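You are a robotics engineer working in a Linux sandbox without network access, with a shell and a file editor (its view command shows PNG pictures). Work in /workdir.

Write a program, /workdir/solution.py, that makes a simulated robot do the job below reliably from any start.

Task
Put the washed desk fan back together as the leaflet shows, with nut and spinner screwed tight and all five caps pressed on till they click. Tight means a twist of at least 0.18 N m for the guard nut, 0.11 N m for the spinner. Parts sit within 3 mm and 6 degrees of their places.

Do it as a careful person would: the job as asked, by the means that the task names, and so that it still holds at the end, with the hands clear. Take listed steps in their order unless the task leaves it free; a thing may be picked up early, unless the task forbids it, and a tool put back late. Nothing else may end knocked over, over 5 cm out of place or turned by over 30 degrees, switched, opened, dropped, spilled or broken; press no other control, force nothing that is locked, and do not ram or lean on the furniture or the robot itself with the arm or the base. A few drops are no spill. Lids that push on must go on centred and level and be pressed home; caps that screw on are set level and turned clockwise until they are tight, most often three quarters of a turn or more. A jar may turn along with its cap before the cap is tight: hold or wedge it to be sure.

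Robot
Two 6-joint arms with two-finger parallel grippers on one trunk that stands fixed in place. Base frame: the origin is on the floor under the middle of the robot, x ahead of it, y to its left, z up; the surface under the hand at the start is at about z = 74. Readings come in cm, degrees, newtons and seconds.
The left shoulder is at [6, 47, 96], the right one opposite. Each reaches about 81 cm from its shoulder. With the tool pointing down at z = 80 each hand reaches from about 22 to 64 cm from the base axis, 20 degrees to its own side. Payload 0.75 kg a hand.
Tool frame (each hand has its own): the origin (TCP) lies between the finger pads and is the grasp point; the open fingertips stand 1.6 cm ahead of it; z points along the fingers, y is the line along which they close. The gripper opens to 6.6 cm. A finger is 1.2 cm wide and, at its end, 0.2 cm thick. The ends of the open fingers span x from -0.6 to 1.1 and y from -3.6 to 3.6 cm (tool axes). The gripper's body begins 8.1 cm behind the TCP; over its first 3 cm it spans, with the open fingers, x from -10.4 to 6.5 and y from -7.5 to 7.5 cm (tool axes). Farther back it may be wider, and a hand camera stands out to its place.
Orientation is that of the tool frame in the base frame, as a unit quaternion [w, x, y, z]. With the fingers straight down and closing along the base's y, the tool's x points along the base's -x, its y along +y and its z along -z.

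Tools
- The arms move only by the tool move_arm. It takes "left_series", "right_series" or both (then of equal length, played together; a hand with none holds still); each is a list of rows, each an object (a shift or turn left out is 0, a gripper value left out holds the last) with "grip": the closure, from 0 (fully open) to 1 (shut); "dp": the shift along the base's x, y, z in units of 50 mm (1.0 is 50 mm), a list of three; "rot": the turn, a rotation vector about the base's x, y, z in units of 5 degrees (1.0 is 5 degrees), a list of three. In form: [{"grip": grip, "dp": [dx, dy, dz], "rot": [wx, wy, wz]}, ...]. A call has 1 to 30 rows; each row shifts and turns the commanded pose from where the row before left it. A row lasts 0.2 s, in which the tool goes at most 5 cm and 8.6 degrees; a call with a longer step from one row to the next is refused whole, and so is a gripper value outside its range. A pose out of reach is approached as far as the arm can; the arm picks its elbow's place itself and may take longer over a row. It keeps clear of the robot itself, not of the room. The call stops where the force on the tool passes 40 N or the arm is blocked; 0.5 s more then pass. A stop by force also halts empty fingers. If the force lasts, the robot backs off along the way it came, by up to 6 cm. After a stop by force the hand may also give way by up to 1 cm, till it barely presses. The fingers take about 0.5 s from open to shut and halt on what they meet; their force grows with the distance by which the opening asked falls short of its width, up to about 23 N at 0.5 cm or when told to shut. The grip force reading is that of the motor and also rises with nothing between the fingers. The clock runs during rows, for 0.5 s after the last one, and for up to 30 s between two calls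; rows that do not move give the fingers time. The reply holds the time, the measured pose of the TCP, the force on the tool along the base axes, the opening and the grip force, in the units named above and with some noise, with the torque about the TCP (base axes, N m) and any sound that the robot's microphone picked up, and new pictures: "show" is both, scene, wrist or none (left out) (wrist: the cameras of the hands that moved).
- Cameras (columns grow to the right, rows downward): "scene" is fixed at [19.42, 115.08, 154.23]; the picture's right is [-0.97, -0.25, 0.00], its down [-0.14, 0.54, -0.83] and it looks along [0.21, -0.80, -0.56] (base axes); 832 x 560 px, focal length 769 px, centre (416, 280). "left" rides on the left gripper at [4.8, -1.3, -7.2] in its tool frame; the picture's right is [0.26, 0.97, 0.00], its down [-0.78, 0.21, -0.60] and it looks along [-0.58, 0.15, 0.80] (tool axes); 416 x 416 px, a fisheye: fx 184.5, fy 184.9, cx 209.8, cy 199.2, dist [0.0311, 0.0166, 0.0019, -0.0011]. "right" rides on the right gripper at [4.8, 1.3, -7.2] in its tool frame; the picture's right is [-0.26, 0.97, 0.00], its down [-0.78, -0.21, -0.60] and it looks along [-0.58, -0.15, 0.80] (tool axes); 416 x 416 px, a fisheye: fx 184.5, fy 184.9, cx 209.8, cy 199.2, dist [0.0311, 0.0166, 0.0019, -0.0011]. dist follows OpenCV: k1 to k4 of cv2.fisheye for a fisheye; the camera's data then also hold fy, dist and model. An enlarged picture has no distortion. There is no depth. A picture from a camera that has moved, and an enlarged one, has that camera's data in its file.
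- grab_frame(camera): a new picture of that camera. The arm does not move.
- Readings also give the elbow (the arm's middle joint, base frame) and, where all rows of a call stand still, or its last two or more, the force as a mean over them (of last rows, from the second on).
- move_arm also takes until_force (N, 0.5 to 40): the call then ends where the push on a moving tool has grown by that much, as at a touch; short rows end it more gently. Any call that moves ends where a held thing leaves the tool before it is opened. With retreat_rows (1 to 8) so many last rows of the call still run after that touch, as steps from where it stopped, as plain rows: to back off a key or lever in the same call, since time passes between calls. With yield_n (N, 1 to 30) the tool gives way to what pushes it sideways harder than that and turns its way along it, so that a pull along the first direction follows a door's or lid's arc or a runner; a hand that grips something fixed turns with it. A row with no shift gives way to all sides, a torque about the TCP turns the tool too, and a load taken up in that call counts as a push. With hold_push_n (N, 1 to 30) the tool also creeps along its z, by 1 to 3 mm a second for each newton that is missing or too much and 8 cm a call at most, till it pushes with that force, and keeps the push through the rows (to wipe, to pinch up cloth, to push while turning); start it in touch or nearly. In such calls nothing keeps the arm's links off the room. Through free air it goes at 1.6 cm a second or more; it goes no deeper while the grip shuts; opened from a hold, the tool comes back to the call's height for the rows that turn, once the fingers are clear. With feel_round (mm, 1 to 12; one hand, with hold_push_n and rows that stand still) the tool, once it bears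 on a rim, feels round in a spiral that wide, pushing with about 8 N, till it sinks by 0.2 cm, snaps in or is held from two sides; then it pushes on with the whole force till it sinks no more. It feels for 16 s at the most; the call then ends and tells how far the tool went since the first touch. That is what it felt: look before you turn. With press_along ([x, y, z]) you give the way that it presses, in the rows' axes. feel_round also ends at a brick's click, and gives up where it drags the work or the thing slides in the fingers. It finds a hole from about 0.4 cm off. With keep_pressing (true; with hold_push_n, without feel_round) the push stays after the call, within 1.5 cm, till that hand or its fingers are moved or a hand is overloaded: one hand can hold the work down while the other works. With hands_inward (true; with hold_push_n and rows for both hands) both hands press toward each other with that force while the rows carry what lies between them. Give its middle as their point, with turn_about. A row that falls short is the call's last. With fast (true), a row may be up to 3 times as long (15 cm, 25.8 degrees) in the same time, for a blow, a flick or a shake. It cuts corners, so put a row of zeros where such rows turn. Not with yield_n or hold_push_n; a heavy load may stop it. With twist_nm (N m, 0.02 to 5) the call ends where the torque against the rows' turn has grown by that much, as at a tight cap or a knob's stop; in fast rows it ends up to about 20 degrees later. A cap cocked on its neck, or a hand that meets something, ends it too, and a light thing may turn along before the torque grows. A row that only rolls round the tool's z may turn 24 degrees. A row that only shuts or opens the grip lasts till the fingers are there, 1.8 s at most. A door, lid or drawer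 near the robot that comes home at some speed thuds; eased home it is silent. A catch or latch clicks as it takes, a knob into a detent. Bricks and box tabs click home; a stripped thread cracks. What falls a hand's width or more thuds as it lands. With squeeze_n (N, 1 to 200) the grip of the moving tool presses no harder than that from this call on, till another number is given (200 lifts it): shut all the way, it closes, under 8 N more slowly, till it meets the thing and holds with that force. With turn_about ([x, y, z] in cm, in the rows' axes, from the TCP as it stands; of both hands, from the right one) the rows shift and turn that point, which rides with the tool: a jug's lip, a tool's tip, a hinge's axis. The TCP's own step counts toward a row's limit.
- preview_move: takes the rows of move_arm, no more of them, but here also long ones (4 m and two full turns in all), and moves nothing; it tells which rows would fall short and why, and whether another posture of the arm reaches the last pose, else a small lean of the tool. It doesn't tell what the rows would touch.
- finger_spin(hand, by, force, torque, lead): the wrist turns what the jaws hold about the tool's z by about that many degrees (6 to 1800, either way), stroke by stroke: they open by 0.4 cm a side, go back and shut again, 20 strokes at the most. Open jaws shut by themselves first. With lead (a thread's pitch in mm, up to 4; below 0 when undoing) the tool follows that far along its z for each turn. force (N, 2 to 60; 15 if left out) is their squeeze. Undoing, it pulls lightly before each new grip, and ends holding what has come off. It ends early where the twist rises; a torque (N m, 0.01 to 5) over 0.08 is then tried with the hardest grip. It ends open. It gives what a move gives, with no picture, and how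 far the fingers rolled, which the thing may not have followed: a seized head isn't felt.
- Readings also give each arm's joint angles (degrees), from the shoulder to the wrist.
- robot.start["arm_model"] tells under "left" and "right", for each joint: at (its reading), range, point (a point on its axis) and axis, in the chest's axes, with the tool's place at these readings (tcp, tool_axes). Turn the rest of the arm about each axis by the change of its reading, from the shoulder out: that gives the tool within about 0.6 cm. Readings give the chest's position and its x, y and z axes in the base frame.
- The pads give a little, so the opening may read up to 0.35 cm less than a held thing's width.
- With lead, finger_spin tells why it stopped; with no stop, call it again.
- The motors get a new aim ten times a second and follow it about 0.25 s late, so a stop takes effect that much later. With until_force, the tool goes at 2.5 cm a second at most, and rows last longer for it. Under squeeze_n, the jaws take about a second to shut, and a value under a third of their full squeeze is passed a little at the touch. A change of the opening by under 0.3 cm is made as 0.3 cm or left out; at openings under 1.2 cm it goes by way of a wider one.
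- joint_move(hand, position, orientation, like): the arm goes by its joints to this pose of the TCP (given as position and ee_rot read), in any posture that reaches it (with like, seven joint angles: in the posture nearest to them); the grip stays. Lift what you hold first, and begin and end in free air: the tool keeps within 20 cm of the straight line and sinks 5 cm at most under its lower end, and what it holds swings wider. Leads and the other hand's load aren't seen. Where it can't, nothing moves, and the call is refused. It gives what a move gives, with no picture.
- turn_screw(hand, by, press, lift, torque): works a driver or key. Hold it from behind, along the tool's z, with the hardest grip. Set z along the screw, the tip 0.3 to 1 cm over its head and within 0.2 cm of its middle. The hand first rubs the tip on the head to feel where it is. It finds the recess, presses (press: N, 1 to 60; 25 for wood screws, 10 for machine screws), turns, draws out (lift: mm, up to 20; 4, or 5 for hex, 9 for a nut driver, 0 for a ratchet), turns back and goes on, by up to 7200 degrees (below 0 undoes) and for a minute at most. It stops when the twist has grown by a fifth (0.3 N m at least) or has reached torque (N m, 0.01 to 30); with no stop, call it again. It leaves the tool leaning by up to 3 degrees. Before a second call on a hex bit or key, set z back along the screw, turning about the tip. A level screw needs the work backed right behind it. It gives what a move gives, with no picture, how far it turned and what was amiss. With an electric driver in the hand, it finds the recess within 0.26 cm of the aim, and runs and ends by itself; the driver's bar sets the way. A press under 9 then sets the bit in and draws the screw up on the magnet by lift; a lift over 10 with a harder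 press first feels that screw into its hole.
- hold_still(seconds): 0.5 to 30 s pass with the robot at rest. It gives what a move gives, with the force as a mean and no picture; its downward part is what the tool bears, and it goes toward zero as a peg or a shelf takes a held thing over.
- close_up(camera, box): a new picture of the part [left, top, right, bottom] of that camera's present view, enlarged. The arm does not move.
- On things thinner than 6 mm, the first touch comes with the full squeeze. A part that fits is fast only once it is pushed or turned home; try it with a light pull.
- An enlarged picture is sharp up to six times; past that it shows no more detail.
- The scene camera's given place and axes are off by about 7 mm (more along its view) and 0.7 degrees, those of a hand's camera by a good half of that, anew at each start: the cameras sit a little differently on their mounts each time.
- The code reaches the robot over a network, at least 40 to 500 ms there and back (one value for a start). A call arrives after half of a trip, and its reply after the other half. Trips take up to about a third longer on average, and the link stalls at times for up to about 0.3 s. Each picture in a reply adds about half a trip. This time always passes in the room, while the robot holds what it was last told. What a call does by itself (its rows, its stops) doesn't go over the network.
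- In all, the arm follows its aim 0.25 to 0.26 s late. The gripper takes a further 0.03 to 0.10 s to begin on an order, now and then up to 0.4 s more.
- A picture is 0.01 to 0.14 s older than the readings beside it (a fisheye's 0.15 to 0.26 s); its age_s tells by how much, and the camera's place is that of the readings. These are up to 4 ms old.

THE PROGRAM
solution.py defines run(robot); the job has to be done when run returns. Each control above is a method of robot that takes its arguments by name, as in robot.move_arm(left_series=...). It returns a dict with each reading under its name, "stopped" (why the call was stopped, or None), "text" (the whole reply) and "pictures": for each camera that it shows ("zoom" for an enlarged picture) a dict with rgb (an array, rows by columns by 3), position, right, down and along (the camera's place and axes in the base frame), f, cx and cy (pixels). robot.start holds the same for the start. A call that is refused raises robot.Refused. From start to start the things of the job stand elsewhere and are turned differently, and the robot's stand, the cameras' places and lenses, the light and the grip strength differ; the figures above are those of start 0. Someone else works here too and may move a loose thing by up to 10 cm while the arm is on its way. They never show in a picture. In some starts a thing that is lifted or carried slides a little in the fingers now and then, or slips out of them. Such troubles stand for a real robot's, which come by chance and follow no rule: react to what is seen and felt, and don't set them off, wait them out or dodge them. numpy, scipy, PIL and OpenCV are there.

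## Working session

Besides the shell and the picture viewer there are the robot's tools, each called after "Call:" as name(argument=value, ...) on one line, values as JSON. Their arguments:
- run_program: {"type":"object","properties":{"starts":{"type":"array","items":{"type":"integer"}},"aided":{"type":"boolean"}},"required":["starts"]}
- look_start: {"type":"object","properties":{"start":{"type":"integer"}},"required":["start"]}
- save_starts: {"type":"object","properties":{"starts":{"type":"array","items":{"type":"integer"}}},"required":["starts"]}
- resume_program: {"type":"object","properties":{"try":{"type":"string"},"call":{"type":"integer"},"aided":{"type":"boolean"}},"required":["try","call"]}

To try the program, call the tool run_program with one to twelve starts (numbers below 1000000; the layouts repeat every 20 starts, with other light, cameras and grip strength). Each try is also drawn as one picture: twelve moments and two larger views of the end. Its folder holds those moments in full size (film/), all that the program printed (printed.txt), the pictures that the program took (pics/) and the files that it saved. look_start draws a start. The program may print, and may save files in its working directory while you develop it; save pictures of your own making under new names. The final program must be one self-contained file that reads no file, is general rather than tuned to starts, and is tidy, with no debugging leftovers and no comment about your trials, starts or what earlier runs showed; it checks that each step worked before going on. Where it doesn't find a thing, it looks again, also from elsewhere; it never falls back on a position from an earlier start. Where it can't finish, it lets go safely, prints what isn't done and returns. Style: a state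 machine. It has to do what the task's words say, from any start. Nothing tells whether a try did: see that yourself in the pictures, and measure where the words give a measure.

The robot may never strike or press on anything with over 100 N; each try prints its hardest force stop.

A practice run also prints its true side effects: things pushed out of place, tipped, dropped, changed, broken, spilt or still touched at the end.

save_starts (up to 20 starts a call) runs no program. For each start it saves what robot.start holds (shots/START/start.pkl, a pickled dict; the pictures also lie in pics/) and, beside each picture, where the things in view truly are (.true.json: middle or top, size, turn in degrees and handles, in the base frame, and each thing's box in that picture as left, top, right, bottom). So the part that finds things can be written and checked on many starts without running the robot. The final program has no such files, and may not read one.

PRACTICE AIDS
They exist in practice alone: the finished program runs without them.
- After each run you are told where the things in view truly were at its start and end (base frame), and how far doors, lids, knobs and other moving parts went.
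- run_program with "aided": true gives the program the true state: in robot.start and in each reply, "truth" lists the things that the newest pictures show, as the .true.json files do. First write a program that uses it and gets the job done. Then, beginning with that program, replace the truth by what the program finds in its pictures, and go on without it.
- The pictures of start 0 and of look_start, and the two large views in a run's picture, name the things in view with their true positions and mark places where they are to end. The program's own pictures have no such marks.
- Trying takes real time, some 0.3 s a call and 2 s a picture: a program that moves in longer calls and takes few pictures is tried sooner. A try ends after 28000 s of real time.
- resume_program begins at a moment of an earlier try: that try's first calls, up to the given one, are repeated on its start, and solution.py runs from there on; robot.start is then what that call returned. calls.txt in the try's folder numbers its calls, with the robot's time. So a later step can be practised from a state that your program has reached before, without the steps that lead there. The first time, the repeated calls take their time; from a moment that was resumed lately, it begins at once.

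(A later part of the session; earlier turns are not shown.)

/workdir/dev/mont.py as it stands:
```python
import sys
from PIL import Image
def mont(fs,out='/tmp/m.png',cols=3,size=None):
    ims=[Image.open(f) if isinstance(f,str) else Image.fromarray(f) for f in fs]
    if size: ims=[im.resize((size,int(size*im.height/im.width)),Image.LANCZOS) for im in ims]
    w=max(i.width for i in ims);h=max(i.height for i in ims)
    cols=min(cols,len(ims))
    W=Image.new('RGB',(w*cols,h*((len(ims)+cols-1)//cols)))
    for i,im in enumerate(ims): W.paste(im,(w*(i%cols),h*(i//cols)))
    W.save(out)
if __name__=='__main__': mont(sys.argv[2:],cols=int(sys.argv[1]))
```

```bash
cd /workdir/dev && cat p5_eye.py p6_hand.py
```

```text
# ---------------------------------------------------------------- looking

EASY_STRETCH = 53.0


class Eye:
    """The camera on one hand. Poses are given in the room unless said otherwise."""

    def __init__(self, arm):
        self.arm, self.link = arm, arm.link
        self.lens = View(self.link.readings["pictures"][arm.side])
        fingers = Fit([self.lens], partial(fingers_outline, arm.opening), arm.mount.inv(), [0.4] * 3 + [0.3] * 3)
        if fingers.share > 0.4:
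            arm.mount = fingers.pose.inv()

    def view(self, picture):
        view = View(picture)
        for piece in hand_pieces(self.arm.opening)[:4]:
            view.hide(self.arm.mount.inv()(piece))
        return view

    def wide(self):
        return self.view(self.link.call("grab_frame", camera=self.arm.side)["pictures"][self.arm.side])

    def close(self, points, margin=0.12):
        """An enlarged picture that takes in these points."""
        seen = self.arm.camera.inv()(points)
        flat = np.clip(seen[:, :2] / np.maximum(seen[:, 2:], 0.1), -1.8, 1.8)
        middle, half = (flat.min(0) + flat.max(0)) / 2, max(np.ptp(flat, axis=0).max() * (0.5 + margin), 0.19)
        corners = self.lens.project(box(middle[0] + [-half, half], middle[1] + [-half, half], [1])) + 0.5
        frame = [corners[:2, 0].max(), corners[::2, 1].max(), corners[2:, 0].min(), corners[1::2, 1].min()]
        size = len(self.lens.rgb)
        low = np.clip(frame[:2], 0, size - 30)
        frame = np.r_[low, np.clip(frame[2:], low + 30, size)]
        return self.view(self.link.call("close_up", camera=self.arm.side, box=frame.tolist())["pictures"]["zoom"])

    def viewpoint(self, point, distance, swing=0.0, lean=10.0):
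        """A pose of the hand from which the camera sees point past the fingers."""
        chain, past_fingers = self.arm.chain, 12
        outward = heading(point - chain.shoulder)
        place = point - distance * hand_axes(outward + swing, lean + past_fingers)[:, 2]
        while True:
            axes = hand_axes(heading(point - place), angle_between(point - place, -UP) - past_fingers)
            pose = Pose(axes, place - axes @ self.arm.mount.p)
            if chain.stretch(pose) < EASY_STRETCH:
                return pose
            place = place - unit(chain.to_wrist(pose) * [1, 1, 0.3])

    def extent(self, outline, place):
        return place(outline(place.inv()(self.arm.camera.p)).edges()[0])

    def fit(self, views, outline, guess, slack, yaws=(0,)):
        """The best fit from these turns of the guess; its place and upright are its pose in the room."""
        camera = self.arm.camera
        best = max((Fit(views, outline, camera.inv() @ guess @ Pose(turn_z(yaw)), slack) for yaw in yaws),
                   key=lambda fit: fit.share)
        best.place = camera @ best.pose
        best.upright = best.place.levelled(best.edges[0].mean(0))
        trace(self, views, outline, guess, best)  #dev
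        return best

    def sight(self, outline, guess, slack, behind=None, least=0.5):
        """The fit of a body that is near the guess, or None. behind are the corners of what may hide it."""
        points = self.extent(outline, guess)
        views = [self.wide()] if np.ptp(points[:, 0]) > 10 else []
        views.append(self.close(points))
        if behind is not None:
            for view in views:
                view.hide(self.arm.camera.inv()(behind))
        fit = self.fit(views, outline, guess, slack)
        if fit.share < 0.7:
            rough = self.fit(views, outline, guess, np.multiply(slack, 3))
            fit = max(fit, self.fit(views, outline, rough.place, slack), key=lambda one: one.share + 0.05 * (one is fit))
        return fit if fit.share > least and fit.count > 25 else None

    def recognise(self, part, wide, guess):
        """Fit a part whose place is known roughly, and whose turn not at all."""
        views = [wide, self.close(self.extent(part.outline, guess), 0.12 if part.key else 0.3)]
        if not part.key:
            fit = self.fit(views, part.outline, guess, [0.4, 0.4, 0.05, 0.3, 0.3, 0])
            return self.fit(views[1:], part.outline, fit.place, [0.1, 0.1, 0.1, 0.3, 0.3, 0])
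        fit = self.fit(views[:1], part.outline, guess, [1.2, 1.2, 1.5, 4, 4, 12], (0, 30, 60))
        fit = self.fit(views, part.outline, fit.place, [0.5, 0.5, 0.8, 3, 3, 5], np.arange(7) * 90 / 7)
        return self.fit(views, part.outline, fit.place, [0.2, 0.2, 0.4, 2, 2, 2])

    def spots(self, part, wide):
        """Where a picture suggests that this part lies, the likeliest place first."""
        sign = part.sign
        places, scores = Plan(wide, self.arm.camera, part.floor + sign.level).spots(sign.cue, sign.inner, sign.outer)
        return places[scores > sign.clear] + UP * part.floor

    def find(self, part):
        """The fit of a part that lies anywhere in view, or None."""
        wide = self.wide()
        for place in self.spots(part, wide)[:4]:
            fit = self.recognise(part, wide, Pose(p=place))
            if fit.share > 0.62 and fit.count > 40 and fit.place.tilt < 15 and abs(fit.place.p[2] - part.floor) < 3:
                return fit
        return None


class Calibration:
    """Finds each arm's joint offsets and the turn of its camera from parts seen from several postures."""

    SPREAD = np.array([1.5, 0.5, 0.5, 3, 1.5, 2.5, 0.3, 0.3, 0.3])

    def __init__(self, arms):
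        self.arms, self.mounts = arms, [arm.mount for arm in arms]
        self.landmarks, self.sightings = [], []

    def add(self, arm, fit):
        near = [i for i, mark in enumerate(self.landmarks) if norm(mark.p - fit.place.p) < 6]
        if not near:
            self.landmarks.append(fit.place.levelled())
        index = near[0] if near else len(self.landmarks) - 1
        seen = arm.camera.inv() @ fit.place.squared_with(self.landmarks[index])
        self.sightings.append((self.arms.index(arm), index, arm.q, seen, np.hypot(fit.doubt, [0.04] * 3 + [0.15] * 3)))

    def unpack(self, x):
        of_arms, of_landmarks = x[:18].reshape(2, 9), x[18:].reshape(-1, 4)
        mounts = [mount.turned(turn(np.radians(v[6:])), np.zeros(3)) for mount, v in zip(self.mounts, of_arms)]
        marks = [Pose(mark.R @ turn_z(v[3]), mark.p + v[:3]) for mark, v in zip(self.landmarks, of_landmarks)]
        return of_arms[:, :6], mounts, marks

    def misfit(self, x):
        offsets, mounts, marks = self.unpack(x)
        errors = [x / np.r_[self.SPREAD, self.SPREAD, [10] * 4 * len(marks)],
                  [(mark.p[2] - TABLE - TRAY_FLOOR / 2) / 0.5 for mark in marks]]
        for a, index, q, seen, doubt in self.sightings:
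            error = marks[index].inv() @ self.arms[a].chain.pose(q + offsets[a]) @ mounts[a] @ seen
            errors.append(np.r_[error.p, np.degrees(rotvec(error.R))] / doubt)
        return np.concatenate(errors)

    def solve(self):
        x = np.zeros(18 + 4 * len(self.landmarks))
        for loss in ("soft_l1", "cauchy"):
            x = least_squares(self.misfit, x, loss=loss, f_scale=2.0, max_nfev=25).x
        offsets, mounts, marks = self.unpack(x)
        for arm, offset, mount in zip(self.arms, offsets, mounts):
            arm.offset, arm.mount = offset, mount
        note('calib', x[:9], x[9:18], [np.r_[m.p, m.yaw] for m in marks], 'res', np.sqrt((self.misfit(x)[len(x) + len(marks):].reshape(-1, 6) ** 2).mean(0)))  #dev
        self.landmarks = marks


# ---------------------------------------------------------------- handling

def surface(corners):
    """Points all over the convex body with these corners."""
    steps = np.linspace(0, 0.5, 3)[:, None, None, None]
    return np.unique((corners[:, None] * steps + corners[None] * (1 - steps)).reshape(-1, 3), axis=0)


def standing(part, place):
    """The columns of a part at this place."""
    return [[*place(column[:3]), column[3]] for column in part.columns]


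def gaps(points, obstacles):
    """How far each point keeps from obstacles, which are columns: x, y, top, radius."""
    obstacles = np.array(obstacles)
    beside = level_distance(points[:, None], obstacles[:, :3]) - obstacles[:, 3]
    return np.maximum(beside, points[:, None, 2] - obstacles[:, 2]).min(1)


class Hand(Arm):
    """An arm with its camera and the part that it holds: load is that part's pose in the tool's axes."""

    def __init__(self, link, side):
        super().__init__(link, side)
        self.eye = Eye(self)
        self.span = self.opening
        self.inward = -np.sign(self.chain.shoulder[1])
        self.part = self.load = None

    @property
    def held(self):
        return self.tool @ self.load

    @property
    def azimuth(self):
        return heading(self.tool.R[:, 1]) - 90

    def outward(self, point):
        return heading(point - self.chain.shoulder)

    def distance(self, point):
        return level_distance(point, self.chain.shoulder)

    def points(self, opening):
        """Points all over the hand and its camera, in the tool's axes."""
        camera = self.mount(box((-0.85, 0.85), (-0.85, 0.85), (-1.8, 0)))
        return np.vstack([surface(piece) for piece in [*hand_pieces(opening), camera]])

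    # -- choosing a grasp

    def strain(self, pose, points, obstacles):
        """How awkward a pose is: by the stretch of the arm, the roll of its wrist and a lack of room."""
        stretch = self.chain.stretch(pose)
        if stretch > EASY_STRETCH + 4 or abs(wrap(heading(pose.R[:, 1]) - 90 - self.outward(pose.p))) > 130:
            return np.inf
        q = self.chain.posture(pose)
        wanted = np.minimum(0.15 + 0.1 * (1.6 - points[:, 2]), 1.2)
        lack = (wanted - gaps(pose(points), obstacles)).max()
        return norm([max(stretch - EASY_STRETCH + 3, 0) / 2, q[3] / 25, q[5] / 60, max(lack, 0) / 0.2,
                     angle_between(pose.axis, -UP) / 40]) ** 2

    def plan(self, part, places, obstacles):
        """The grasp that suits all these places of a part best, and each place turned as it suits that grasp."""
        points = self.points(part.width + 0.6)

        def alike(place):
            if part.key:
                return [place @ Pose(turn_z(angle)) for angle in range(0, 360, 90)]
            return [Pose(turn_z(self.outward(place.p) + swing), place.p) for swing in range(-60, 61, 15)]

        def easiest(place, grasp):
            return min(((self.strain(one @ grasp, points, obstacles), one) for one in alike(place)), key=lambda x: x[0])

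        options = [(grasp, *zip(*(easiest(place, grasp) for place in places))) for grasp in part.grasps]
        grasp, strains, turned = min(options, key=lambda option: sum(option[1]))
        note('   plan', part.name, 'lean', angle_between(grasp.axis, -UP), 'strain', np.array(strains), 'stretch', np.array([self.chain.stretch(t @ grasp) for t in turned]), [self.chain.posture(t @ grasp)[3:].round() for t in turned])  #dev
        if not np.isfinite(sum(strains)):
            raise Trouble(f"the {part.name} is out of the {self.side} hand's reach")
        return grasp, *turned

    # -- moving

    def raised(self, pose, height):
        """The pose lifted to this height, and drawn in where the arm would stretch too far."""
        limit = max(self.chain.stretch(pose), EASY_STRETCH) + 0.5
        pose = pose.shifted(UP * max(height - pose.p[2], 0))
        while self.chain.stretch(pose) > limit:
            pose = pose.shifted(-0.3 * toward(self.outward(pose.p)))
        return pose

    def go(self, goal, obstacles):
        """Travel to goal, as high up as it takes to pass the obstacles."""
        points = self.points(self.opening)
        if self.part:
            points = np.vstack([points, self.load(surface(self.part.hull))])
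        for height in TABLE + np.arange(6, 31, 2):
            up, over = self.raised(self.tool, height), self.raised(goal, height)
            way = np.linspace(self.chain.posture(up), self.chain.posture(over), 14)
            if all(gaps(self.chain.pose(q)(points), obstacles).min() > 1.0 for q in way):
                break
        if norm(up.p - self.tool.p) > 0.1:
            self.glide(up, 1.5, relax=False)
        self.travel(over)
        if norm(over.p - goal.p) > 0.1:
            self.glide(goal, 1.5)

    def park(self, obstacles):
        self.go(Pose(hand_axes(0, 0), self.chain.shoulder + [32, 0, 6]), obstacles)

    def rise(self, by):
        self.glide(self.tool.shifted(UP * by), 0.6, free=False)

    def nudge(self, goal, body, drop=0.0, key=0.0):
        """One fine step of a body that rides with the tool: the wrist brings it over goal, the shoulder lowers it."""
        tool, jacobian = self.chain.links(self.q + self.offset)
        now = tool @ body
        moves = jacobian[:3] + np.radians(np.cross(jacobian[3:].T, now.p - tool.p)).T
        level = np.vstack([moves[:2], np.radians(jacobian[5]) * key])
        step = np.zeros(6)
        step[1] = -drop / moves[2, 1]
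        miss = np.r_[(goal.p - now.p)[:2], np.radians(wrap(goal.yaw - now.yaw)) * key] - level @ step
        wrist = level[:, 3:]
        step[3:] = wrist.T @ np.linalg.solve(wrist @ wrist.T + 0.002 * np.eye(3), miss)
        self.check(self.follow([self.q + step], free=False))

    def settle(self, goal, body=Pose(), key=0.0, within=0.04):
        """Bring a body that rides with the tool exactly to goal, through free air."""
        self.glide((goal @ body.inv()).shifted(UP * 0.05), 0.6)
        for _ in range(5):
            now = self.tool @ body
            above = now.p[2] - goal.p[2]
            off = level_distance(now.p, goal.p) + abs(np.radians(wrap(goal.yaw - now.yaw))) * key
            note('      settle', now.p - goal.p, wrap(now.yaw - goal.yaw), angle_between(now.axis, goal.axis))  #dev
            if off < within and abs(above) < 0.1:
                break
            self.nudge(goal, body, above if abs(above) > 0.08 else 0, key)

    def lower(self, goal):
        """Feel the held part down to goal in gentle steps, and tell how far above it the part stays."""
        above, stuck = self.held.p[2] - goal.p[2], 0
        while above > 0.05 and stuck < 2:
            self.nudge(goal, self.load, min(above + 0.05, 0.25), self.part.key)
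            before, above = above, self.held.p[2] - goal.p[2]
            stuck = stuck + 1 if before - above < 0.07 else 0
            note('      lower', self.held.p - goal.p, wrap(self.held.yaw - goal.yaw), self.reading('force'))  #dev
        return above

    def swing(self, place, grasp, azimuth, pace, **options):
        """Swing the hand round an upright part to this azimuth, by pace degrees a row."""
        start, q, path = self.azimuth, self.q + self.offset, []
        outward = self.outward(place.p)
        angle = wrap(azimuth - outward) - wrap(start - outward)
        for now in np.linspace(start, start + angle, int(abs(angle) / pace) + 2)[1:]:
            q = self.chain.solve(Pose(turn_z(now), place.p) @ grasp, q)
            path.append(q - self.offset)
        self.check(self.follow(path, relax=False, **options))

    # -- holding

    def set_jaws(self, opening, **options):
        self.check(self.send([self.aim] * 2, grip=float(np.clip(1 - opening / self.span, 0, 1)), **options))

    def holds(self, part):
        return part.width - 0.4 < self.opening < part.width + 0.35

    def grip(self, part, place, squeeze=200):
        """Shut the jaws on a part that lies at place."""
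        self.set_jaws(0, squeeze_n=squeeze)
        note('   grip', part.name, self.opening, self.reading('finger_force'))  #dev
        if not self.holds(part):
            raise Trouble(f"the jaws did not close on the {part.name}")
        self.part, self.load = part, self.tool.inv() @ place

    def release(self, by=0.8):
        self.part = self.load = None
        self.set_jaws(self.opening + by)

    def measure_load(self):
        """See how the part lies in the fingers."""
        part = self.part
        slack = [0.3, 0.3, 0.5, 4, 4, 2] if part.key else [0.15, 0.15, 0.15, 2, 2, 0]
        fit = self.eye.sight(part.outline, self.held, slack) if self.holds(part) else None
        if not fit:
            raise Trouble(f"the {part.name} has slipped in the fingers")
        self.load = self.tool.inv() @ fit.place

    def twist(self, readings):
        """The torque (N m) about the upright with which the hand turns clockwise, as a mean of so many readings."""
        torques = [self.reading("wrist_torque")]
        while len(torques) < readings:
            self.link.call("hold_still", seconds=0.5)
            torques.append(self.reading("wrist_torque"))
        axis = self.read_pose().axis
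        note('      twist', np.array(torques) @ axis / axis[2])  #dev
        return float(np.mean(torques, 0) @ axis / axis[2])
```

```bash
cd /workdir/dev && cat p7_job.py logw.py mk.py
```

```text
# ---------------------------------------------------------------- the job

class Job:
    """The state machine. Each state is a method that returns the name of the next one."""

    def __init__(self, robot):
        self.link = Link(robot)
        self.left, self.right = self.hands = [Hand(self.link, side) for side in ("left", "right")]
        self.hand = self.left
        self.done = 0
        self.places = {}
        self.fan = self.grasp = self.target = None

    @property
    def step(self):
        return STEPS[min(self.done, len(STEPS) - 1)]

    def obstacles(self):
        """What a travelling hand keeps clear of."""
        found = [[0, 0, TABLE + 2.5, 1e3]]
        if self.fan:
            found.append([*self.fan(UP * (18.8 if self.step.fan is SHUT_FAN else 16)), 10.7])
        return found + [column for part, place in self.places.items() for column in standing(part, place)]

    def neighbours(self, part):
        """What stands in the way of a hand that takes this part or puts it down."""
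        things = {**self.places, self.step.fan: self.fan}
        return [[0, 0, TABLE, 1e3]] + [c for other, at in things.items() if other is not part for c in standing(other, at)]

    def use(self, hand):
        if hand is not self.hand:
            self.hand.park(self.obstacles())
            self.hand = hand
        return hand

    def nearest_hand(self, place):
        return min(self.hands, key=lambda hand: hand.distance(place.p))

    def search(self, part, last=None):
        """Look for a part where it was last seen, and then from one place after another."""
        hand = self.hand
        spread = [(28, 38), (30, 48), (48, 50), (55, 38), (12, 44), (65, 48)]
        first = 0 if not part.key else 1 if part.floor > TABLE else 2
        views = [Pose(hand_axes(hand.inward * a, 0), hand.chain.shoulder + toward(hand.inward * a) * reach + UP * 4)
                 for a, reach in spread[first:] + spread[:first]]
        if last:
            views.insert(0, hand.eye.viewpoint(last(UP * part.height * 0.7), 24, 0, 0))
        if not hand.part and hand.opening < hand.span - 0.5:
            hand.set_jaws(hand.span)
        for view in views:
            hand.go(view, self.obstacles())
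            fit = hand.eye.find(part)
            if fit:
                return fit
        raise Trouble(f"the {part.name} is not to be found")

    def watch_fan(self, outline=None, slack=(0.3, 0.3, 0.1, 0.3, 0.3, 2)):
        hand = self.hand
        behind = hand.held(hand.part.hull) if hand.part and not hand.part.key else None
        fit = hand.eye.sight(self.step.fan.outline, self.fan, slack, behind)
        if not fit:
            raise Trouble("the fan is not where it was")
        self.fan = fit.upright
        return behind

    def survey(self):
        for hand in self.hands:
            hand.synchronise()
        calibration = Calibration(self.hands)
        for hand, guard in ((self.right, FRONT_GUARD), (self.left, REAR_GUARD)):
            self.use(hand)
            for part, views in ((guard, ((35, 25), (-35, 20), (0, -5))), (MOTOR, ((-30, 15), (0, 35), (30, 20)))):
                fit = self.search(part, self.places.get(part))
                guess = self.places[part] = fit.place
                calibration.add(hand, fit)
                for swing, lean in views:
                    hand.go(hand.eye.viewpoint(guess(UP * part.height / 2), 23, swing, lean), self.obstacles())
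                    wide = hand.eye.wide()
                    spots = [p for p in hand.eye.spots(part, wide) if level_distance(p, guess.p) < 5]
                    views = [wide, hand.eye.close(hand.eye.extent(part.outline, guess))]
                    fit = hand.eye.fit(views[:1], part.outline, guess, [1, 1, 1, 3, 3, 2])
                    fit = hand.eye.fit(views, part.outline, fit.place, [0.3, 0.3, 0.5, 2, 2, 2])
                    if fit.share < 0.66 and spots:
                        fit = hand.eye.recognise(part, wide, Pose(p=spots[0]))
                    if fit.share > 0.62:
                        calibration.add(hand, fit)
                calibration.solve()
                self.places[part] = min(calibration.landmarks, key=lambda mark: norm(mark.p - guess.p))
        self.fan = self.places.pop(MOTOR)
        truth('fan motor', 'rear guard', 'front guard')  #dev
        return "bring_fan"

    def working_place(self, hand):
        """A free spot on the table where both hands reach the fan with ease."""
        fan = self.fan.p
        hand.go(hand.eye.viewpoint(fan - [10, 0, 0], 30, 0, -5), self.obstacles())
        plan = Plan(hand.eye.wide(), hand.camera, TABLE)
        rgb = cv2.GaussianBlur(plan.rgb, (0, 0), 1.0)
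        away = level_distance(plan.PLACES, fan)
        table = np.median(rgb[plan.seen & (abs(away - 8.5) < 1)], 0)
        taken = ((greenness(rgb) > greenness(table) + 0.12) | (redness(rgb) > redness(table) + 0.18)
                 | (blueness(rgb) > blueness(table) + 0.3) | (brightness(rgb) < brightness(table) - 1.0) | ~plan.seen)
        room = ndimage.distance_transform_edt(~taken | (away < 8.5)) * plan.CELL
        reach = np.maximum(self.left.distance(plan.PLACES), self.right.distance(plan.PLACES) + 6)
        cost = np.where(room > 8.1, np.maximum(reach, 58) + 0.1 * away - 0.2 * np.minimum(room, 11), np.inf) + 100 * (away > 25)
        best = np.unravel_index(cost.argmin(), cost.shape)
        im = plan.rgb.astype(np.uint8); im[taken] //= 2; cv2.circle(im, (int(best[1]), int(best[0])), 29, (255, 0, 0)); cv2.imwrite('place.png', im[::-1, ::-1, ::-1])  #dev
        return plan.PLACES[best] + UP * fan[2]

    def bring_fan(self):
        hand = self.use(self.nearest_hand(self.fan))
        spot = self.working_place(hand)
        grasp, self.fan, goal = hand.plan(MOTOR, [self.fan, Pose(turn_z(self.right.outward(spot)), spot)], self.neighbours(MOTOR))
        hand.go((self.fan @ grasp).shifted(UP * 4), self.obstacles())
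        self.watch_fan()
        hand.settle(self.fan @ grasp, within=0.1)
        hand.grip(MOTOR, self.fan)
        hand.glide(goal @ hand.load.inv(), 0.3, free=False, load=3 * UP + 2 * unit(goal.p - self.fan.p))
        note('carry', hand.held.p, goal.p, hand.reading('force'), hand.opening); truth('fan motor')  #dev
        hand.glide(goal @ hand.load.inv(), 0.3, free=False)
        self.fan = hand.held.levelled(UP * 11)
        hand.release(6)
        hand.rise(4)
        self.watch_fan(slack=[0.4, 0.4, 0.1, 0.5, 0.5, 6])
        truth('fan motor')  #dev
        return "find"

    def find(self):
        part = self.step.part
        self.use(self.left if part in (REAR_GUARD, NUT, ROTOR) else self.right)
        self.places[part] = self.search(part, self.places.get(part)).upright
        return "take"

    def take(self):
        hand, step, part = self.hand, self.step, self.step.part
        seat = self.fan @ Pose(p=step.pin + UP * step.seat)
        self.grasp, place, seat = hand.plan(part, [self.places[part], seat], self.neighbours(part))
        self.target = self.fan.inv() @ seat.shifted(-UP * step.seat)
        hand.set_jaws(part.width + 1.5)
        hand.go((place @ self.grasp).shifted(UP * 3.5), self.obstacles())
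        fit = hand.eye.sight(part.outline, place, [0.3, 0.3, 0.2, 0.5, 0.5, 2] if part.key else [0.15, 0.15, 0.15, 0.2, 0.2, 0])
        if not fit:
            raise Trouble(f"the {part.name} is not where it was")
        place = fit.upright
        hand.settle(place @ self.grasp, within=0.08)
        hand.grip(part, place)
        self.origin = self.places.pop(part)
        hand.rise(3)
        hand.measure_load()
        return "carry"

    def over(self, height):
        """The pose of the part at this height over its place on the fan."""
        return (self.fan @ self.target).shifted(UP * height)

    def carry(self):
        hand, step = self.hand, self.step
        aside = 11.5 * toward(hand.outward(self.fan.p) + 90 * hand.inward) * (step.part in (REAR_GUARD, ROTOR))
        hand.go(self.over(max(step.entry + 2, 17.3)).shifted(aside) @ hand.load.inv(), self.obstacles())
        behind = self.watch_fan()
        guess = self.fan @ Pose(p=step.pin)
        fit = hand.eye.sight(step.guide, guess, [0.1, 0.1, 0.03, 0.1, 0.1, 1 if step.part.key else 0], behind, 0.4)
        if not fit:
            raise Trouble(f"the place of the {step.part.name} is not to be seen")
        self.fan = fit.upright @ Pose(p=step.pin).inv()
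        hand.measure_load()
        truth('fan motor')  #dev
        if aside.any():
            hand.glide(self.over(17) @ hand.load.inv())
        return "insert"

    def insert(self):
        hand, step, part = self.hand, self.step, self.step.part
        hand.glide(self.over(step.entry + (1.6 if part is REAR_GUARD else 0.7)) @ hand.load.inv(), 0.6)
        hand.measure_load()
        hand.settle(self.over(step.entry + 0.3), hand.load, part.key)
        hand.measure_load(); truth(part, 'fan motor')  #dev
        hand.lower(self.over(max(step.entry - 0.5, step.rest - 0.1)))
        depth = self.over(step.entry).p[2] - hand.held.p[2]
        note('   depth', depth); hand.measure_load(); truth(part)  #dev
        if depth < 0.2:
            raise Trouble(f"the {part.name} does not go on")
        if step.entry - step.rest > 1:
            hand.glide(self.over(step.rest + 0.15) @ hand.load.inv(), 0.3, free=False)
        hand.lower(self.over(step.rest - 0.1))
        hand.measure_load(); truth(part, 'fan motor')  #dev
        if step.fastening != "press":
            hand.release(1.4)
            hand.rise(2.5)
        return step.fastening or "check"

    def sight_fitted(self, height, slack):
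        part = self.step.part
        fit = self.hand.eye.sight(part.outline, self.over(height), [0.15, 0.15, slack, 1, 1, 2 if part.key else 0], least=0.4)
        if not fit:
            raise Trouble(f"the {part.name} is not on the fan")
        return fit

    def screw(self):
        step, part = self.step, self.step.part
        hand = self.use(self.nearest_hand(self.fan))
        place, outward = self.over(step.rest), hand.outward(self.fan.p)
        points, obstacles = hand.points(part.width + 0.6), self.neighbours(part)

        def worth(option):
            grasp, half = option
            return half / 10 - max(hand.strain(Pose(turn_z(outward + s), self.over(step.seat).p) @ grasp, points, obstacles)
                                   for s in (-half, -45, 0, 45, half))

        grasp, half = max(((grasp, half) for grasp in part.grasps[:6] for half in range(45, 86, 10)), key=worth)
        note('screw', hand.side, angle_between(grasp.axis, -UP), half, worth((grasp, half)))  #dev
        hand.set_jaws(part.width + 1.4)
        hand.go((Pose(turn_z(outward + half), place.p) @ grasp).shifted(UP * 2.5), self.obstacles())
        height = step.rest
        for stroke in range(45):
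            place = self.sight_fitted(height, 0.1).upright
            height = place.p[2] - self.fan.p[2]
            self.fan = Pose(self.fan.R, place.p - UP * height)
            goal = Pose(turn_z(outward + half), place.p) @ grasp
            if norm(goal.p - hand.tool.p) > 0.2:
                hand.settle(goal, within=0.1)
            note('regrasp', hand.tool.p - goal.p)  #dev
            hand.grip(part, place, 200 if part is NUT else 8)
            hand.swing(place, grasp, outward - half, 6, free=False, load=-3 * UP)
            twist = hand.twist(1)
            note('stroke', stroke, height, twist, hand.held.p - place.p); truth(part, 'fan motor')  #dev
            tight = twist > step.twist + 0.03 and hand.twist(5) > step.twist + 0.08
            hand.release(1.6)
            if tight:
                hand.swing(place, grasp, outward, 8.4)
                hand.rise(2.5)
                return "check"
            if stroke % 4 == 3: snapshot(self, 'screw')  #dev
            hand.swing(place, grasp, outward + half, 8.4)
        raise Trouble(f"the {part.name} does not get tight")

    def press(self):
        hand, step = self.hand, self.step
        way = -UP - 0.025 * self.fan.R @ step.pin
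        for force in range(4, 29, 3):
            goal = self.over(hand.held.p[2] - self.fan.p[2]) @ hand.load.inv()
            reply = hand.follow(hand.line(goal), free=False, load=force * way, relax=False)
            note('press', force, hand.held.p - self.over(step.seat).p, hand.reading('force'), hand.opening, reply['text'][-80:] if 'click' in reply['text'] else ''); truth(step.part, 'fan motor')  #dev
            hand.check(reply)
            if "click" in reply["text"]:
                break
        hand.follow([hand.q], free=False)
        hand.measure_load()  #dev
        hand.release()
        hand.rise(2.5)
        return "check"

    def check(self):
        hand, step = self.hand, self.step
        fit = self.sight_fitted(step.seat, 0.15)
        off = fit.upright.p - self.over(step.seat).p
        note('check', step.part.name, off, fit.place.tilt); truth(step.part, 'fan motor')  #dev
        self.done += 1
        if self.done == len(STEPS):
            return "finish"
        if step.fastening == "screw":
            self.fan = self.search(self.step.fan, self.fan).upright
        return "find"

    def finish(self):
        self.hand.park(self.obstacles())
        return "done"


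def run(robot):
    job, state = restore(BLOB, Spy(robot)) if BLOB else (Job(Spy(robot)), "survey")
    try:
        while state != "done":
            snapshot(job, state)
            if STOP and (job.done, state) == STOP: break
            state = getattr(job, state)()
    except Exception:
        traceback.print_exc()
    save()

import pickle,time,traceback,io,base64,zlib
np.set_printoptions(suppress=True,linewidth=200,precision=2)
LOG=[];TRACE=[];BASE=[0];T0=time.time()
class Spy:
    def __init__(s,r): s.r=r; s.start=r.start; s.Refused=r.Refused; LOG.append(('start',{},r.start))
    def __getattr__(s,n):
        def f(**k):
            r=getattr(s.r,n)(**k); LOG.append((n,k,r))
            snd=[l for l in r.get('text','').split('\n') if any(w in l for w in('sound','heard','click','thud','crack'))]
            if r.get('stopped') or snd: note('   !',n,r.get('stopped'),snd)
            for t in r.get('truth',[]): TRUTH[t['name']]=t
            return r
        return f
TRUTH={}
def truth(*names):
    names=[{'rotor':'fan rotor'}.get(n.name,n.name) if isinstance(n,Part) else n for n in names]
    for t in next((r['truth'] for n,k,r in LOG[::-1] if r.get('truth')),[]):
        if t['name'] in names and (t['name']!='locking cap' or t['centre'][2]>76): note('   truth',t['name'],t['centre'],t['yaw'],t['tilt'],t['foot_top_z'])
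def note(*a): print(f'[{BASE[0]+len(LOG)-1}]',*[round(float(x),2) if isinstance(x,(float,np.floating)) else x for x in a])
def trace(eye,views,outline,guess,fit):
    name=getattr(outline,'func',outline).__name__.replace('_outline','')
    v=views[-1];im=cv2.resize(v.rgb.clip(0,255).astype(np.uint8),None,fx=1.5,fy=1.5,interpolation=cv2.INTER_CUBIC)
    cv2.drawContours(im,cv2.findContours(cv2.resize(v.hidden,None,fx=1.5,fy=1.5),cv2.RETR_LIST,cv2.CHAIN_APPROX_NONE)[0],-1,(255,255,0),1)
    s=EdgeScan(v,fit.edges,fit.pose,3)
    if len(s.pixels):
        for u,a,b in zip(s.pixels,*s.nearest(1.)): cv2.circle(im,tuple(int(x) for x in np.rint(((u+.5)*1.5-.5)*8)),7,(0,255,0) if abs(a)<1 and b>.2 else (255,0,255),-1,cv2.LINE_AA,3)
    text=f'{BASE[0]+len(LOG)-1} {name} {fit.share:.2f}'
    cv2.putText(im,text,(3,20),0,.7,(0,0,0),4); cv2.putText(im,text,(3,20),0,.7,(255,255,255),1)
    TRACE.append((BASE[0]+len(LOG)-1,name,eye.arm.side,cv2.imencode('.jpg',im[...,::-1])[1].tobytes(),fit.pose.R,fit.pose.p,fit.share,fit.place.R,fit.place.p,eye.arm.mount.R,eye.arm.mount.p))
    note('     fit',name,fit.share,fit.count,fit.place.p,'d',fit.place.p-guess.p,'tilt',fit.place.tilt,'yaw',fit.place.yaw)
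def save():
    pickle.dump(LOG,open('log.pkl','wb')); pickle.dump(TRACE,open('trace.pkl','wb')); print('wall',round(time.time()-T0),'cpu',round(time.process_time()))
class Packer(pickle.Pickler):
    def persistent_id(s,o):
        if isinstance(o,Spy): return 'ROBOT'
        if isinstance(o,Part) or (callable(o) and globals().get(getattr(o,'__name__',''),None) is o): return next(k for k,v in globals().items() if v is o)
def snapshot(job,state):
    for h in job.hands: h.eye.lens.rgb=np.zeros((416,1),np.uint8)
    r=job.link.readings; job.link.readings={k:v for k,v in r.items() if k not in('pictures','truth')}
    with open(f'state_{BASE[0]+len(LOG)-1}_{state}.pkl','wb') as f: Packer(f).dump((job,state,BASE[0]+len(LOG)-1))
    job.link.readings=r; note('=== state',state,job.done,'t',r['time_s'])
def restore(blob,robot):
    class U(pickle.Unpickler):
        def persistent_load(s,k): return robot if k=='ROBOT' else globals()[k]
    job,state,BASE[0]=U(io.BytesIO(zlib.decompress(base64.b64decode(blob)))).load(); job.link.readings.update(robot.start); exec(PATCH); return job,FORCE or state
#!/usr/bin/env python3
"""mk.py [state.pkl [state name]] -> dev build"""
import os,sys,glob,base64,zlib,py_compile
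parts=sorted(glob.glob('/workdir/dev/p[1-9]_*.py'))
src=[open(f).read() for f in parts]
blob=base64.b64encode(zlib.compress(open(sys.argv[1],'rb').read())).decode() if len(sys.argv)>1 else ''
s=''.join(src[:4])+open('/workdir/dev/logw.py').read()+f'BLOB={blob!r}\nFORCE={sys.argv[2] if len(sys.argv)>2 else None!r}\nSTOP={os.environ.get("STOP")}\nPATCH={os.environ.get("PATCH","")!r}\n'+''.join(src[4:])
open('/workdir/solution.py','w').write(s); py_compile.compile('/workdir/solution.py',doraise=True); print('built',len(s))
```

```bash
cd /workdir/dev && cat lib.py calib.py nud.py tr.py dq.py; ls /workdir/runs; cat /workdir/runs/015_start25/printed.txt | tail -120
```

```text
import sys,pickle,glob,os,time
for f in sorted(glob.glob('/workdir/dev/p[1-9]_*.py')): exec(compile(open(f).read(),f,'exec'))
sys.path.insert(0,'/workdir/dev')
from mont import mont
np.set_printoptions(suppress=True,linewidth=200,precision=2)
def draw(view,items=(),scale=2,text=None):
    im=cv2.resize(view.rgb.clip(0,255).astype(np.uint8),None,fx=scale,fy=scale,interpolation=cv2.INTER_CUBIC)
    cs,_=cv2.findContours(cv2.resize(view.hidden,None,fx=scale,fy=scale),cv2.RETR_LIST,cv2.CHAIN_APPROX_NONE); cv2.drawContours(im,cs,-1,(255,255,0),1)
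    for shape,pose in items:
        s=EdgeScan(view,shape(pose.inv().p).edges(),pose,3); 
        if not len(s.pixels): continue
        o,q=s.nearest(1.)
        for u,a,b in zip(s.pixels,o,q):
            cv2.circle(im,tuple(int(x) for x in np.rint(((u+.5)*scale-.5)*8)),8 if scale>1 else 5,(0,255,0) if abs(a)<1 and b>.2 else (255,0,255),-1,cv2.LINE_AA,3)
    if text: cv2.putText(im,text,(3,16),0,.5,(0,0,0),3); cv2.putText(im,text,(3,16),0,.5,(255,255,255),1)
    return im
PT={'fan motor':MOTOR,'rear guard':REAR_GUARD,'front guard':FRONT_GUARD,'guard nut':NUT,'spinner':SPINNER,'centre cap':CENTRE_CAP,'locking cap':LOCKING_CAP,'fan rotor':ROTOR}
def tpose(t):
    p=np.array([t['centre'][0],t['centre'][1],74. if t['name']=='fan motor' else 74.36])
    return Pose(turn_z(t['yaw']),p)
class Dummy: pass
def load(run):
    L=pickle.load(open(run+'/log.pkl','rb')); r=Dummy(); r.start=L[0][2]; link=Link(r)
    arms={s:Arm(link,s) for s in('left','right')}; eyes={s:Eye(a) for s,a in arms.items()}
    return L,link,arms,eyes
def joint(items,keys,spreads,fixed=(),sig=0.3):
    """items: [views, shape, pose, guess, slack]"""
    keys=[k for k in keys if k not in fixed]; m=len(keys); D0=np.array([D[k] for k in keys])
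    for spread in spreads:
        A=np.diag(np.full(m,sig**-2.)); b=(D0-np.array([D[k] for k in keys]))/sig**2; back=[]; ok=[]
        for it in items:
            views,shape,pose,guess,slack=it
            slack=np.r_[slack[:3],np.radians(slack[3:])]
            eye=pose.inv().p; P0=shape(eye).edges()[0]; dP=[]
            for k in keys:
                D[k]+=1e-5; P1=shape(eye).edges()[0]; D[k]-=1e-5
                dP.append((P1-P0)/1e-5 if P1.shape==P0.shape else 0*P0)
            dP=np.array(dP); J=[];S=[];o=[];q=[]
            for v in views:
                s=EdgeScan(v,shape,pose,3*spread); a,c=s.nearest(spread)
                J.append(s.jacobian);o.append(a);q.append(c);S.append(np.einsum('knj,nj->nk',dP[:,s.index],s.jacobian[:,:3]))
            J=np.vstack(J);S=np.vstack(S);o=np.concatenate(o);q=np.concatenate(q)
            w=q/(1+(o/spread)**2)**2; bk=pose.inv()@guess; pr=np.diag(slack**-2.)
            Hi=np.linalg.inv(J.T@(J*w[:,None])+pr); g=J.T@(w*o)+pr@np.r_[bk.p,rotvec(bk.R)]; C=J.T@(S*w[:,None])
            A+=S.T@(S*w[:,None])-C.T@Hi@C; b+=S.T@(w*o)-C.T@Hi@g; back.append((Hi,g,C)); ok.append(((abs(o)<1)&(q>.2)).mean())
        ds=np.linalg.solve(A,b)
        for k,x in zip(keys,ds): D[k]+=x
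        for it,(Hi,g,C) in zip(items,back):
            st=Hi@(g-C@ds); it[2]=it[2]@Pose(turn(st[3:]),st[:3])
    sd=np.sqrt(np.diag(np.linalg.inv(A)))
    print(np.array(ok))
    print(','.join(f'{k}={D[k]:.3f}' for k in keys)); print('weak',{k:round(float(s),3) for k,s in zip(keys,sd) if s>.015})
def scene_items(name,runs):
    items=[]
    for r_ in runs:
        L=pickle.load(open(r_+'/log.pkl','rb')); T={t['name']:t for t in L[0][2]['truth']}
        for n,k,r in L:
            if k.get('name')!=name: continue
            p=r['pictures']['zoom'];v=View(p);g=campose(p).inv()@tpose(T[name])
            # image-plane search
            best=(-1,None)
            for dx in np.arange(-2,2.1,1):
              for dy in np.arange(-2,2.1,1):
                gg=g.shifted([dx,dy,0]); s=EdgeScan(v,SH[name],gg,0.8*p['f']/norm(g.p))
                mv=np.array([[a,b,0] for a in np.arange(-.5,.51,.05) for b in np.arange(-.5,.51,.05)])
                if len(s.index)<10: continue
                vo=s.votes(np.hstack([mv@g.R,0*mv]),2.)
                if vo.max()>best[0]: best=(vo.max(),gg.shifted(mv[vo.argmax()]))
            items.append([[v],SH[name],best[1],best[1],[.6,.6,.6,.5,.5,.6]])
    return items
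exec(open('/workdir/dev/lib.py').read())
def chain_logs(runs):
    out=[]
    for run,upto in runs:
        L=pickle.load(open('/workdir/runs/'+run+'/log.pkl','rb'))
        out+=L[(1 if out else 0):]; out=out[:upto+1]
    return out
def moves(L):
    r0=Dummy(); r0.start=L[0][2]; link=Link(r0); arms={s:Arm(link,s) for s in('left','right')}
    for i,(n,k,r) in enumerate(L):
        q0={s:a.q for s,a in arms.items()}; link.readings.update(r)
        if n=='joint_move': arms[k['hand']].aim=quaternion_pose(k['position'],k['orientation'])
        if n!='move_arm': continue
        for s,a in arms.items():
            if s+'_series' not in k: continue
            aims=[a.aim]
            for row in k[s+'_series']:
                aims.append(Pose(turn(np.radians(5*np.array(row.get('rot',[0,0,0.]))))@aims[-1].R,aims[-1].p+5*np.array(row.get('dp',[0,0,0.]))))
            a.aim=a.read_pose() if r['stopped'] else aims[-1]
            yield i,a,q0[s],a.q,aims,k
if __name__=='__main__':
  for L in (chain_logs([('014_start25',54),('015_start25',999)]),chain_logs([('011_start25',122),('012_start25',170)])):
    for i,a,q0,q1,aims,k in moves(L):
        if len(aims)==6 and i>55:
            c=[a.chain.solve(x,q0)-q0 for x in aims]
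            print(i,' | '.join('%5.2f %5.2f %5.2f %5.2f > %5.2f'%(c[0][j],c[1][j],c[2][j],c[5][j],(q1-q0)[j]) for j in (1,3,4)),'| w,e',(q1-q0)[[0,2]])
#!/usr/bin/env python3
"""tr.py run first last [cols] -> montage of traced fits (last fit per call+name)"""
import sys,pickle,cv2,numpy as np
sys.path.insert(0,'/workdir/dev'); from mont import mont
T=pickle.load(open(sys.argv[1]+'/trace.pkl','rb')); sel=sys.argv[2]
if '-' in sel: a,b=map(int,sel.split('-')); ok=lambda t:a<=t[0]<=b
elif sel[0].isdigit(): ok=lambda t:t[0] in map(int,sel.split(','))
else: ok=lambda t:t[1] in sel.split(',')
d={(t[0],t[1]):t for t in T if ok(t)}
ims=[cv2.imdecode(np.frombuffer(t[3],np.uint8),1)[...,::-1].copy() for t in d.values()][:20]
cols=3 if len(ims)<=6 else 4 if len(ims)<=12 else 5
mont(ims,cols=cols,size=1560//cols)
"""dq.py run first last: joint deflections and wrench per call"""
exec(open('/workdir/dev/lib.py').read())
L=pickle.load(open(sys.argv[1]+'/log.pkl','rb')); st=L[0][2]; a,b=int(sys.argv[2]),int(sys.argv[3])
chest=Pose(np.transpose(st['chest axes']),st['chest position'])
ch={s:Chain(st['arm_model'][s],chest) for s in('left','right')}
aim={s:quaternion_pose(st[s+'_position'],st[s+'_ee_rot']) for s in ch}
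for i,(n,k,r) in enumerate(L):
    if n=='joint_move': aim[k['hand']]=quaternion_pose(k['position'],k['orientation'])
    if n!='move_arm': continue
    for s in ch:
        if s+'_series' not in k: continue
        for row in k[s+'_series']:
            aim[s]=Pose(turn(np.radians(5*np.array(row.get('rot',[0,0,0.]))))@aim[s].R,aim[s].p+5*np.array(row.get('dp',[0,0,0.])))
        if r['stopped']: aim[s]=quaternion_pose(r[s+'_position'],r[s+'_ee_rot'])
        q=np.array(r[s+'_joint angles'])[JOINTS]; tool,J=ch[s].links(q)
        qa=ch[s].solve(aim[s],q)
        F=np.array(r[s+'_force']);T=np.array(r[s+'_wrist_torque'])
        tau=np.degrees(J[:3].T@F)/100
        if a<=i<=b: print(i,s[0],r[s+'_opening'],'p',tool.p,'q',q.round(),'dq',q-qa,'tau',tau[:3],'lev',np.degrees(J[2,1:3]).round(),'F',F,'T',T,'STOP' if r['stopped'] else '')
002_start0
003_start0
004_start0
005_start0
005_start12
005_start8
006_start1
006_start10
006_start14
006_start3
007_start13
007_start4
008_start13
009_start6
010_start22
010_start31
010_start36
010_start37
011_start25
012_start25
013_start25
014_start25
015_start25
[54] === state bring_fan 0 t 108.5
[56]    plan fan lean 34.0 strain [1.72 0.91] stretch [51.42 45.09] [array([-14.,  33.,  24.]), array([  9.,  23., -14.])]
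[60]      fit motor 0.81 691 [47.67  1.03 73.92] d [-0.01  0.09  0.05] tilt 0.2 yaw -96.42
[61]       settle [0.05 0.01 0.06] 0.25 0.06
[62]    grip fan 2.8 21.2
[64] carry [36.38 -0.   73.87] [36.   -0.25 73.86] [11.5, -10.6, -5.5] 2.8
[64]    truth fan motor [36.2, -0.1, 82.0] -119.0 0 [74.0, 90.0]
[69]      fit motor 0.78 693 [36.2  -0.05 73.91] d [-0.01 -0.02  0.01] tilt 0.27 yaw -119.85
[69]    truth fan motor [36.1, -0.2, 82.0] -120.0 0 [74.0, 90.0]
[69] === state find 0 t 139.3
[73]      fit rear_guard 0.95 792 [57.93 23.15 74.42] d [-0.32  0.15  0.06] tilt 0.17 yaw -0.46
[73]      fit rear_guard 0.92 1583 [57.93 23.17 74.44] d [-0.    0.02  0.02] tilt 0.02 yaw -0.46
[73]      fit rear_guard 0.92 1583 [57.93 23.17 74.44] d [-0.  0.  0.] tilt 0.02 yaw -0.46
[73] === state take 0 t 145.5
[73]    plan rear guard lean 0.0 strain [1.33 1.2 ] stretch [51.96 51.74] [array([ 0., 62., 36.]), array([ 0., 72., 40.])]
[77]      fit rear_guard 0.9 1049 [57.89 23.18 74.44] d [-0.04  0.01  0.01] tilt 0.12 yaw 89.63
[78]       settle [ 0.04  0.14 -0.04] 0.13 0.13
[79]       settle [-0.02  0.   -0.03] 0.3 0.3
[80]    grip rear guard 0.44 21.3
[83]      fit rear_guard 0.86 886 [57.37 23.18 76.63] d [-0.48 -0.   -0.36] tilt 2.57 yaw 86.9
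[83] === state carry 0 t 163.4
[88]      fit motor 0.66 203 [36.16 -0.11 73.88] d [-0.03 -0.02 -0.03] tilt 0.27 yaw -119.85
[88]      fit motor 0.64 203 [36.16 -0.11 73.88] d [-0.02 -0.02 -0.03] tilt 0.34 yaw -119.86
[88]      fit motor 0.64 203 [36.16 -0.11 73.88] d [ 0. -0. -0.] tilt 0.35 yaw -119.86
[90]      fit motor 0.63 203 [36.15 -0.11 73.87] d [ 0.03  0.01 -0.  ] tilt 0.07 yaw -119.85
[90]      fit motor 0.64 202 [36.16 -0.11 73.87] d [ 0.04  0.01 -0.01] tilt 0.24 yaw -119.86
[90]      fit motor 0.63 202 [36.16 -0.11 73.87] d [0. 0. 0.] tilt 0.26 yaw -119.86
[92]      fit rear_guard 0.87 887 [26.4  -6.28 91.15] d [ 0.01  0.04 -0.07] tilt 0.64 yaw 60.09
[92]    truth fan motor [36.1, -0.2, 82.0] -120.0 0 [74.0, 90.0]
[93] === state insert 0 t 178.8
[96]      fit rear_guard 0.86 891 [36.23 -0.21 85.77] d [ 0.    0.01 -0.03] tilt 0.25 yaw 60.25
[97]       settle [-0.03  0.05 -0.04] -0.03 0.23
[98]       settle [ 0.06 -0.08  0.01] -0.03 0.18
[99]       settle [ 0.06 -0.08  0.02] -0.03 0.19
[100]       settle [ 0.06 -0.08  0.03] -0.03 0.2
[101]       settle [ 0.06 -0.08  0.04] -0.03 0.2
[104]      fit rear_guard 0.85 891 [36.2  -0.19 84.49] d [-0.    0.01 -0.04] tilt 0.1 yaw 60.11
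[104]    truth fan motor [36.1, -0.2, 82.0] -120.0 0 [74.0, 90.0]
[104]    truth rear guard [36.2, -0.2, 87.0] -120.0 0 [84.5, 89.6]
[105]       lower [-0.03  0.11  0.3 ] 0.1 [-8.0, 8.6, -4.0]
[106]       lower [0.05 0.03 0.18] 0.12 [0.7, 1.1, 0.2]
[107]       lower [-0.02  0.08  0.08] 0.01 [-8.7, 11.1, -2.0]
[108]       lower [-0.02  0.07  0.07] 0.0 [-7.7, 9.8, -0.9]
[109]       lower [-0.02  0.05  0.08] -0.01 [-8.0, 9.9, -2.6]
[109]    depth 0.32
[111]      fit rear_guard 0.84 887 [36.11 -0.1  83.94] d [-0.01 -0.03  0.09] tilt 0.42 yaw 60.08
[111]    truth rear guard [36.1, -0.2, 86.5] -120.0 0 [83.9, 89.1]
[112]       lower [-0.01  0.    0.15] -0.07 [-8.0, 9.4, -2.7]
[113]       lower [-0.06  0.03  0.16] -0.19 [-6.5, 7.5, -0.5]
[115]      fit rear_guard 0.84 882 [36.07 -0.09 83.95] d [-0.01 -0.01  0.02] tilt 0.5 yaw 59.91
[115]    truth fan motor [36.1, -0.2, 82.0] -120.0 0 [74.0, 90.0]
[115]    truth rear guard [36.2, -0.2, 86.5] -120.0 0 [83.9, 89.1]
[117] === state check 0 t 208.4
[119]      fit rear_guard 0.88 1031 [36.14 -0.19 83.89] d [-0.01 -0.07  0.02] tilt 0.12 yaw 59.95
[119] check rear guard [-0.01 -0.07  0.02] 0.12
[119]    truth fan motor [36.1, -0.2, 82.0] -120.0 0 [74.0, 90.0]
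[119]    truth rear guard [36.1, -0.3, 86.5] -120.0 0 [84.0, 89.0]
[119] === state find 1 t 208.4
[124]      fit nut 0.78 304 [42.79 16.8  74.4 ] d [ 0.04 -0.45  0.04] tilt 0.21 yaw -0.0
[124]      fit nut 0.69 153 [42.77 16.83 74.5 ] d [-0.02  0.04  0.11] tilt 0.39 yaw -0.0
[124] === state take 1 t 215.6
[124]    plan guard nut lean 18.0 strain [0.2  0.31] stretch [41.44 50.67] [array([-0., 24., -0.]), array([-0., 49., -0.])]
[128]      fit nut 0.68 194 [42.74 16.93 74.52] d [-0.03  0.09  0.02] tilt 0.05 yaw -39.34
[128]      fit nut 0.67 194 [42.75 16.93 74.51] d [-0.02  0.09  0.01] tilt 0.2 yaw -39.34
[128]      fit nut 0.67 194 [42.75 16.93 74.51] d [ 0. -0. -0.] tilt 0.22 yaw -39.34
[129]       settle [ 0.07 -0.04  0.02] -0.16 0.1
[130]       settle [0.02 0.   0.01] -0.16 0.33
[131]    grip guard nut 5.04 21.0
[133]      fit nut 0.72 172 [42.88 16.75 77.51] d [ 0.04 -0.02  0.01] tilt 0.26 yaw -39.34
[133] === state carry 1 t 233.5
[138]      fit outline 0.76 702 [36.16 -0.12 73.91] d [ 0.02 -0.    0.04] tilt 0.13 yaw -120.05
[139]      fit neck 0.65 68 [36.07  0.01 73.9 ] d [-0.08  0.16 -0.01] tilt 0.06 yaw -120.05
[139]      fit neck 0.7 68 [36.12 -0.   73.9 ] d [-0.03  0.15 -0.01] tilt 0.28 yaw -120.05
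[139]      fit neck 0.7 68 [36.12 -0.   73.9 ] d [ 0.01 -0.   -0.  ] tilt 0.31 yaw -120.05
[140]      fit nut 0.77 170 [35.97  0.02 91.13] d [-0.01  0.01  0.02] tilt 0.5 yaw -57.36
[140]    truth fan motor [36.1, -0.2, 82.0] -120.0 0 [74.0, 90.0]
[140] === state insert 1 t 241.4
[142]      fit nut 0.71 170 [36.09  0.06 85.96] d [-0.01  0.01  0.  ] tilt 0.28 yaw -57.48
[143]       settle [0.03 0.05 0.07] 0.09 0.1
[144]       settle [ 0.09 -0.07  0.1 ] 0.08 0.29
[145]       settle [-0.03  0.06  0.03] 0.22 0.16
[146]       settle [ 0.04 -0.06  0.08] 0.21 0.19
[147]       settle [ 0.01 -0.06  0.09] 0.15 0.26
[149]      fit nut 0.72 169 [35.94  0.12 85.76] d [-0.01  0.01  0.01] tilt 0.43 yaw -57.43
[149]    truth fan motor [36.1, -0.2, 82.0] -120.0 0 [74.0, 90.0]
[149]    truth guard nut [36.1, -0.1, 86.4] -108.0 0 [85.7, 87.1]
[150]       lower [ 0.12 -0.12  0.77] 0.19 [4.4, -6.8, 1.3]
[151]       lower [ 0.03 -0.    0.72] 0.23 [0.9, -0.9, 1.3]
[151]    depth -0.22
[152]      fit nut 0.67 169 [36.09  0.01 85.67] d [ 0. -0. -0.] tilt 0.19 yaw -57.34
[152]      fit nut 0.67 169 [36.09  0.01 85.67] d [ 0. -0. -0.] tilt 0.2 yaw -57.34
[152]      fit nut 0.67 169 [36.09  0.01 85.67] d [-0.  0.  0.] tilt 0.2 yaw -57.34
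[152]    truth guard nut [36.2, -0.2, 86.3] -108.0 1 [85.6, 87.0]
Traceback (most recent call last):
  File "solution.py", line 1582, in run
    state = getattr(job, state)()
  File "solution.py", line 1488, in insert
    raise Trouble(f"the {part.name} does not go on")
<run_path>.Trouble: the guard nut does not go on
wall 238 cpu 15
```

View /workdir/start0/pics/000_scene.png

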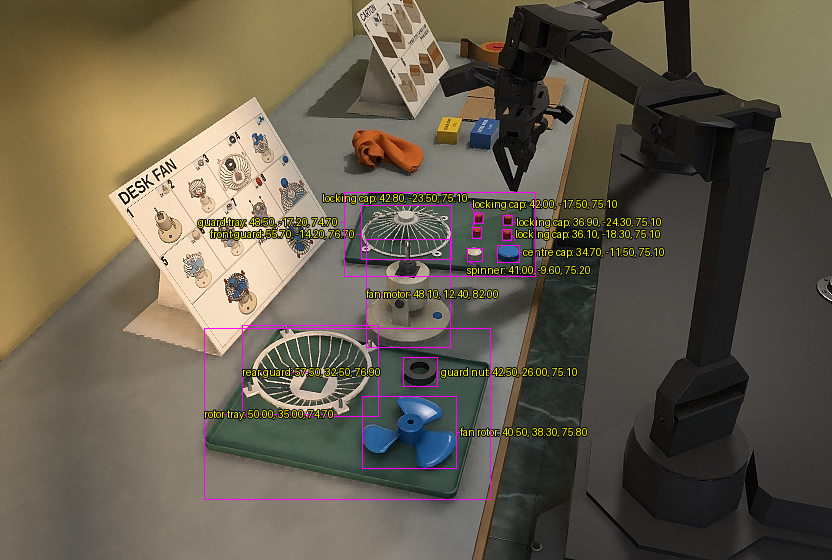

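```bash
cd /workdir && python3 dev/tr.py runs/015_start25 124,128,139,140,142,149,152,138,133
```

```text
(no output)
```

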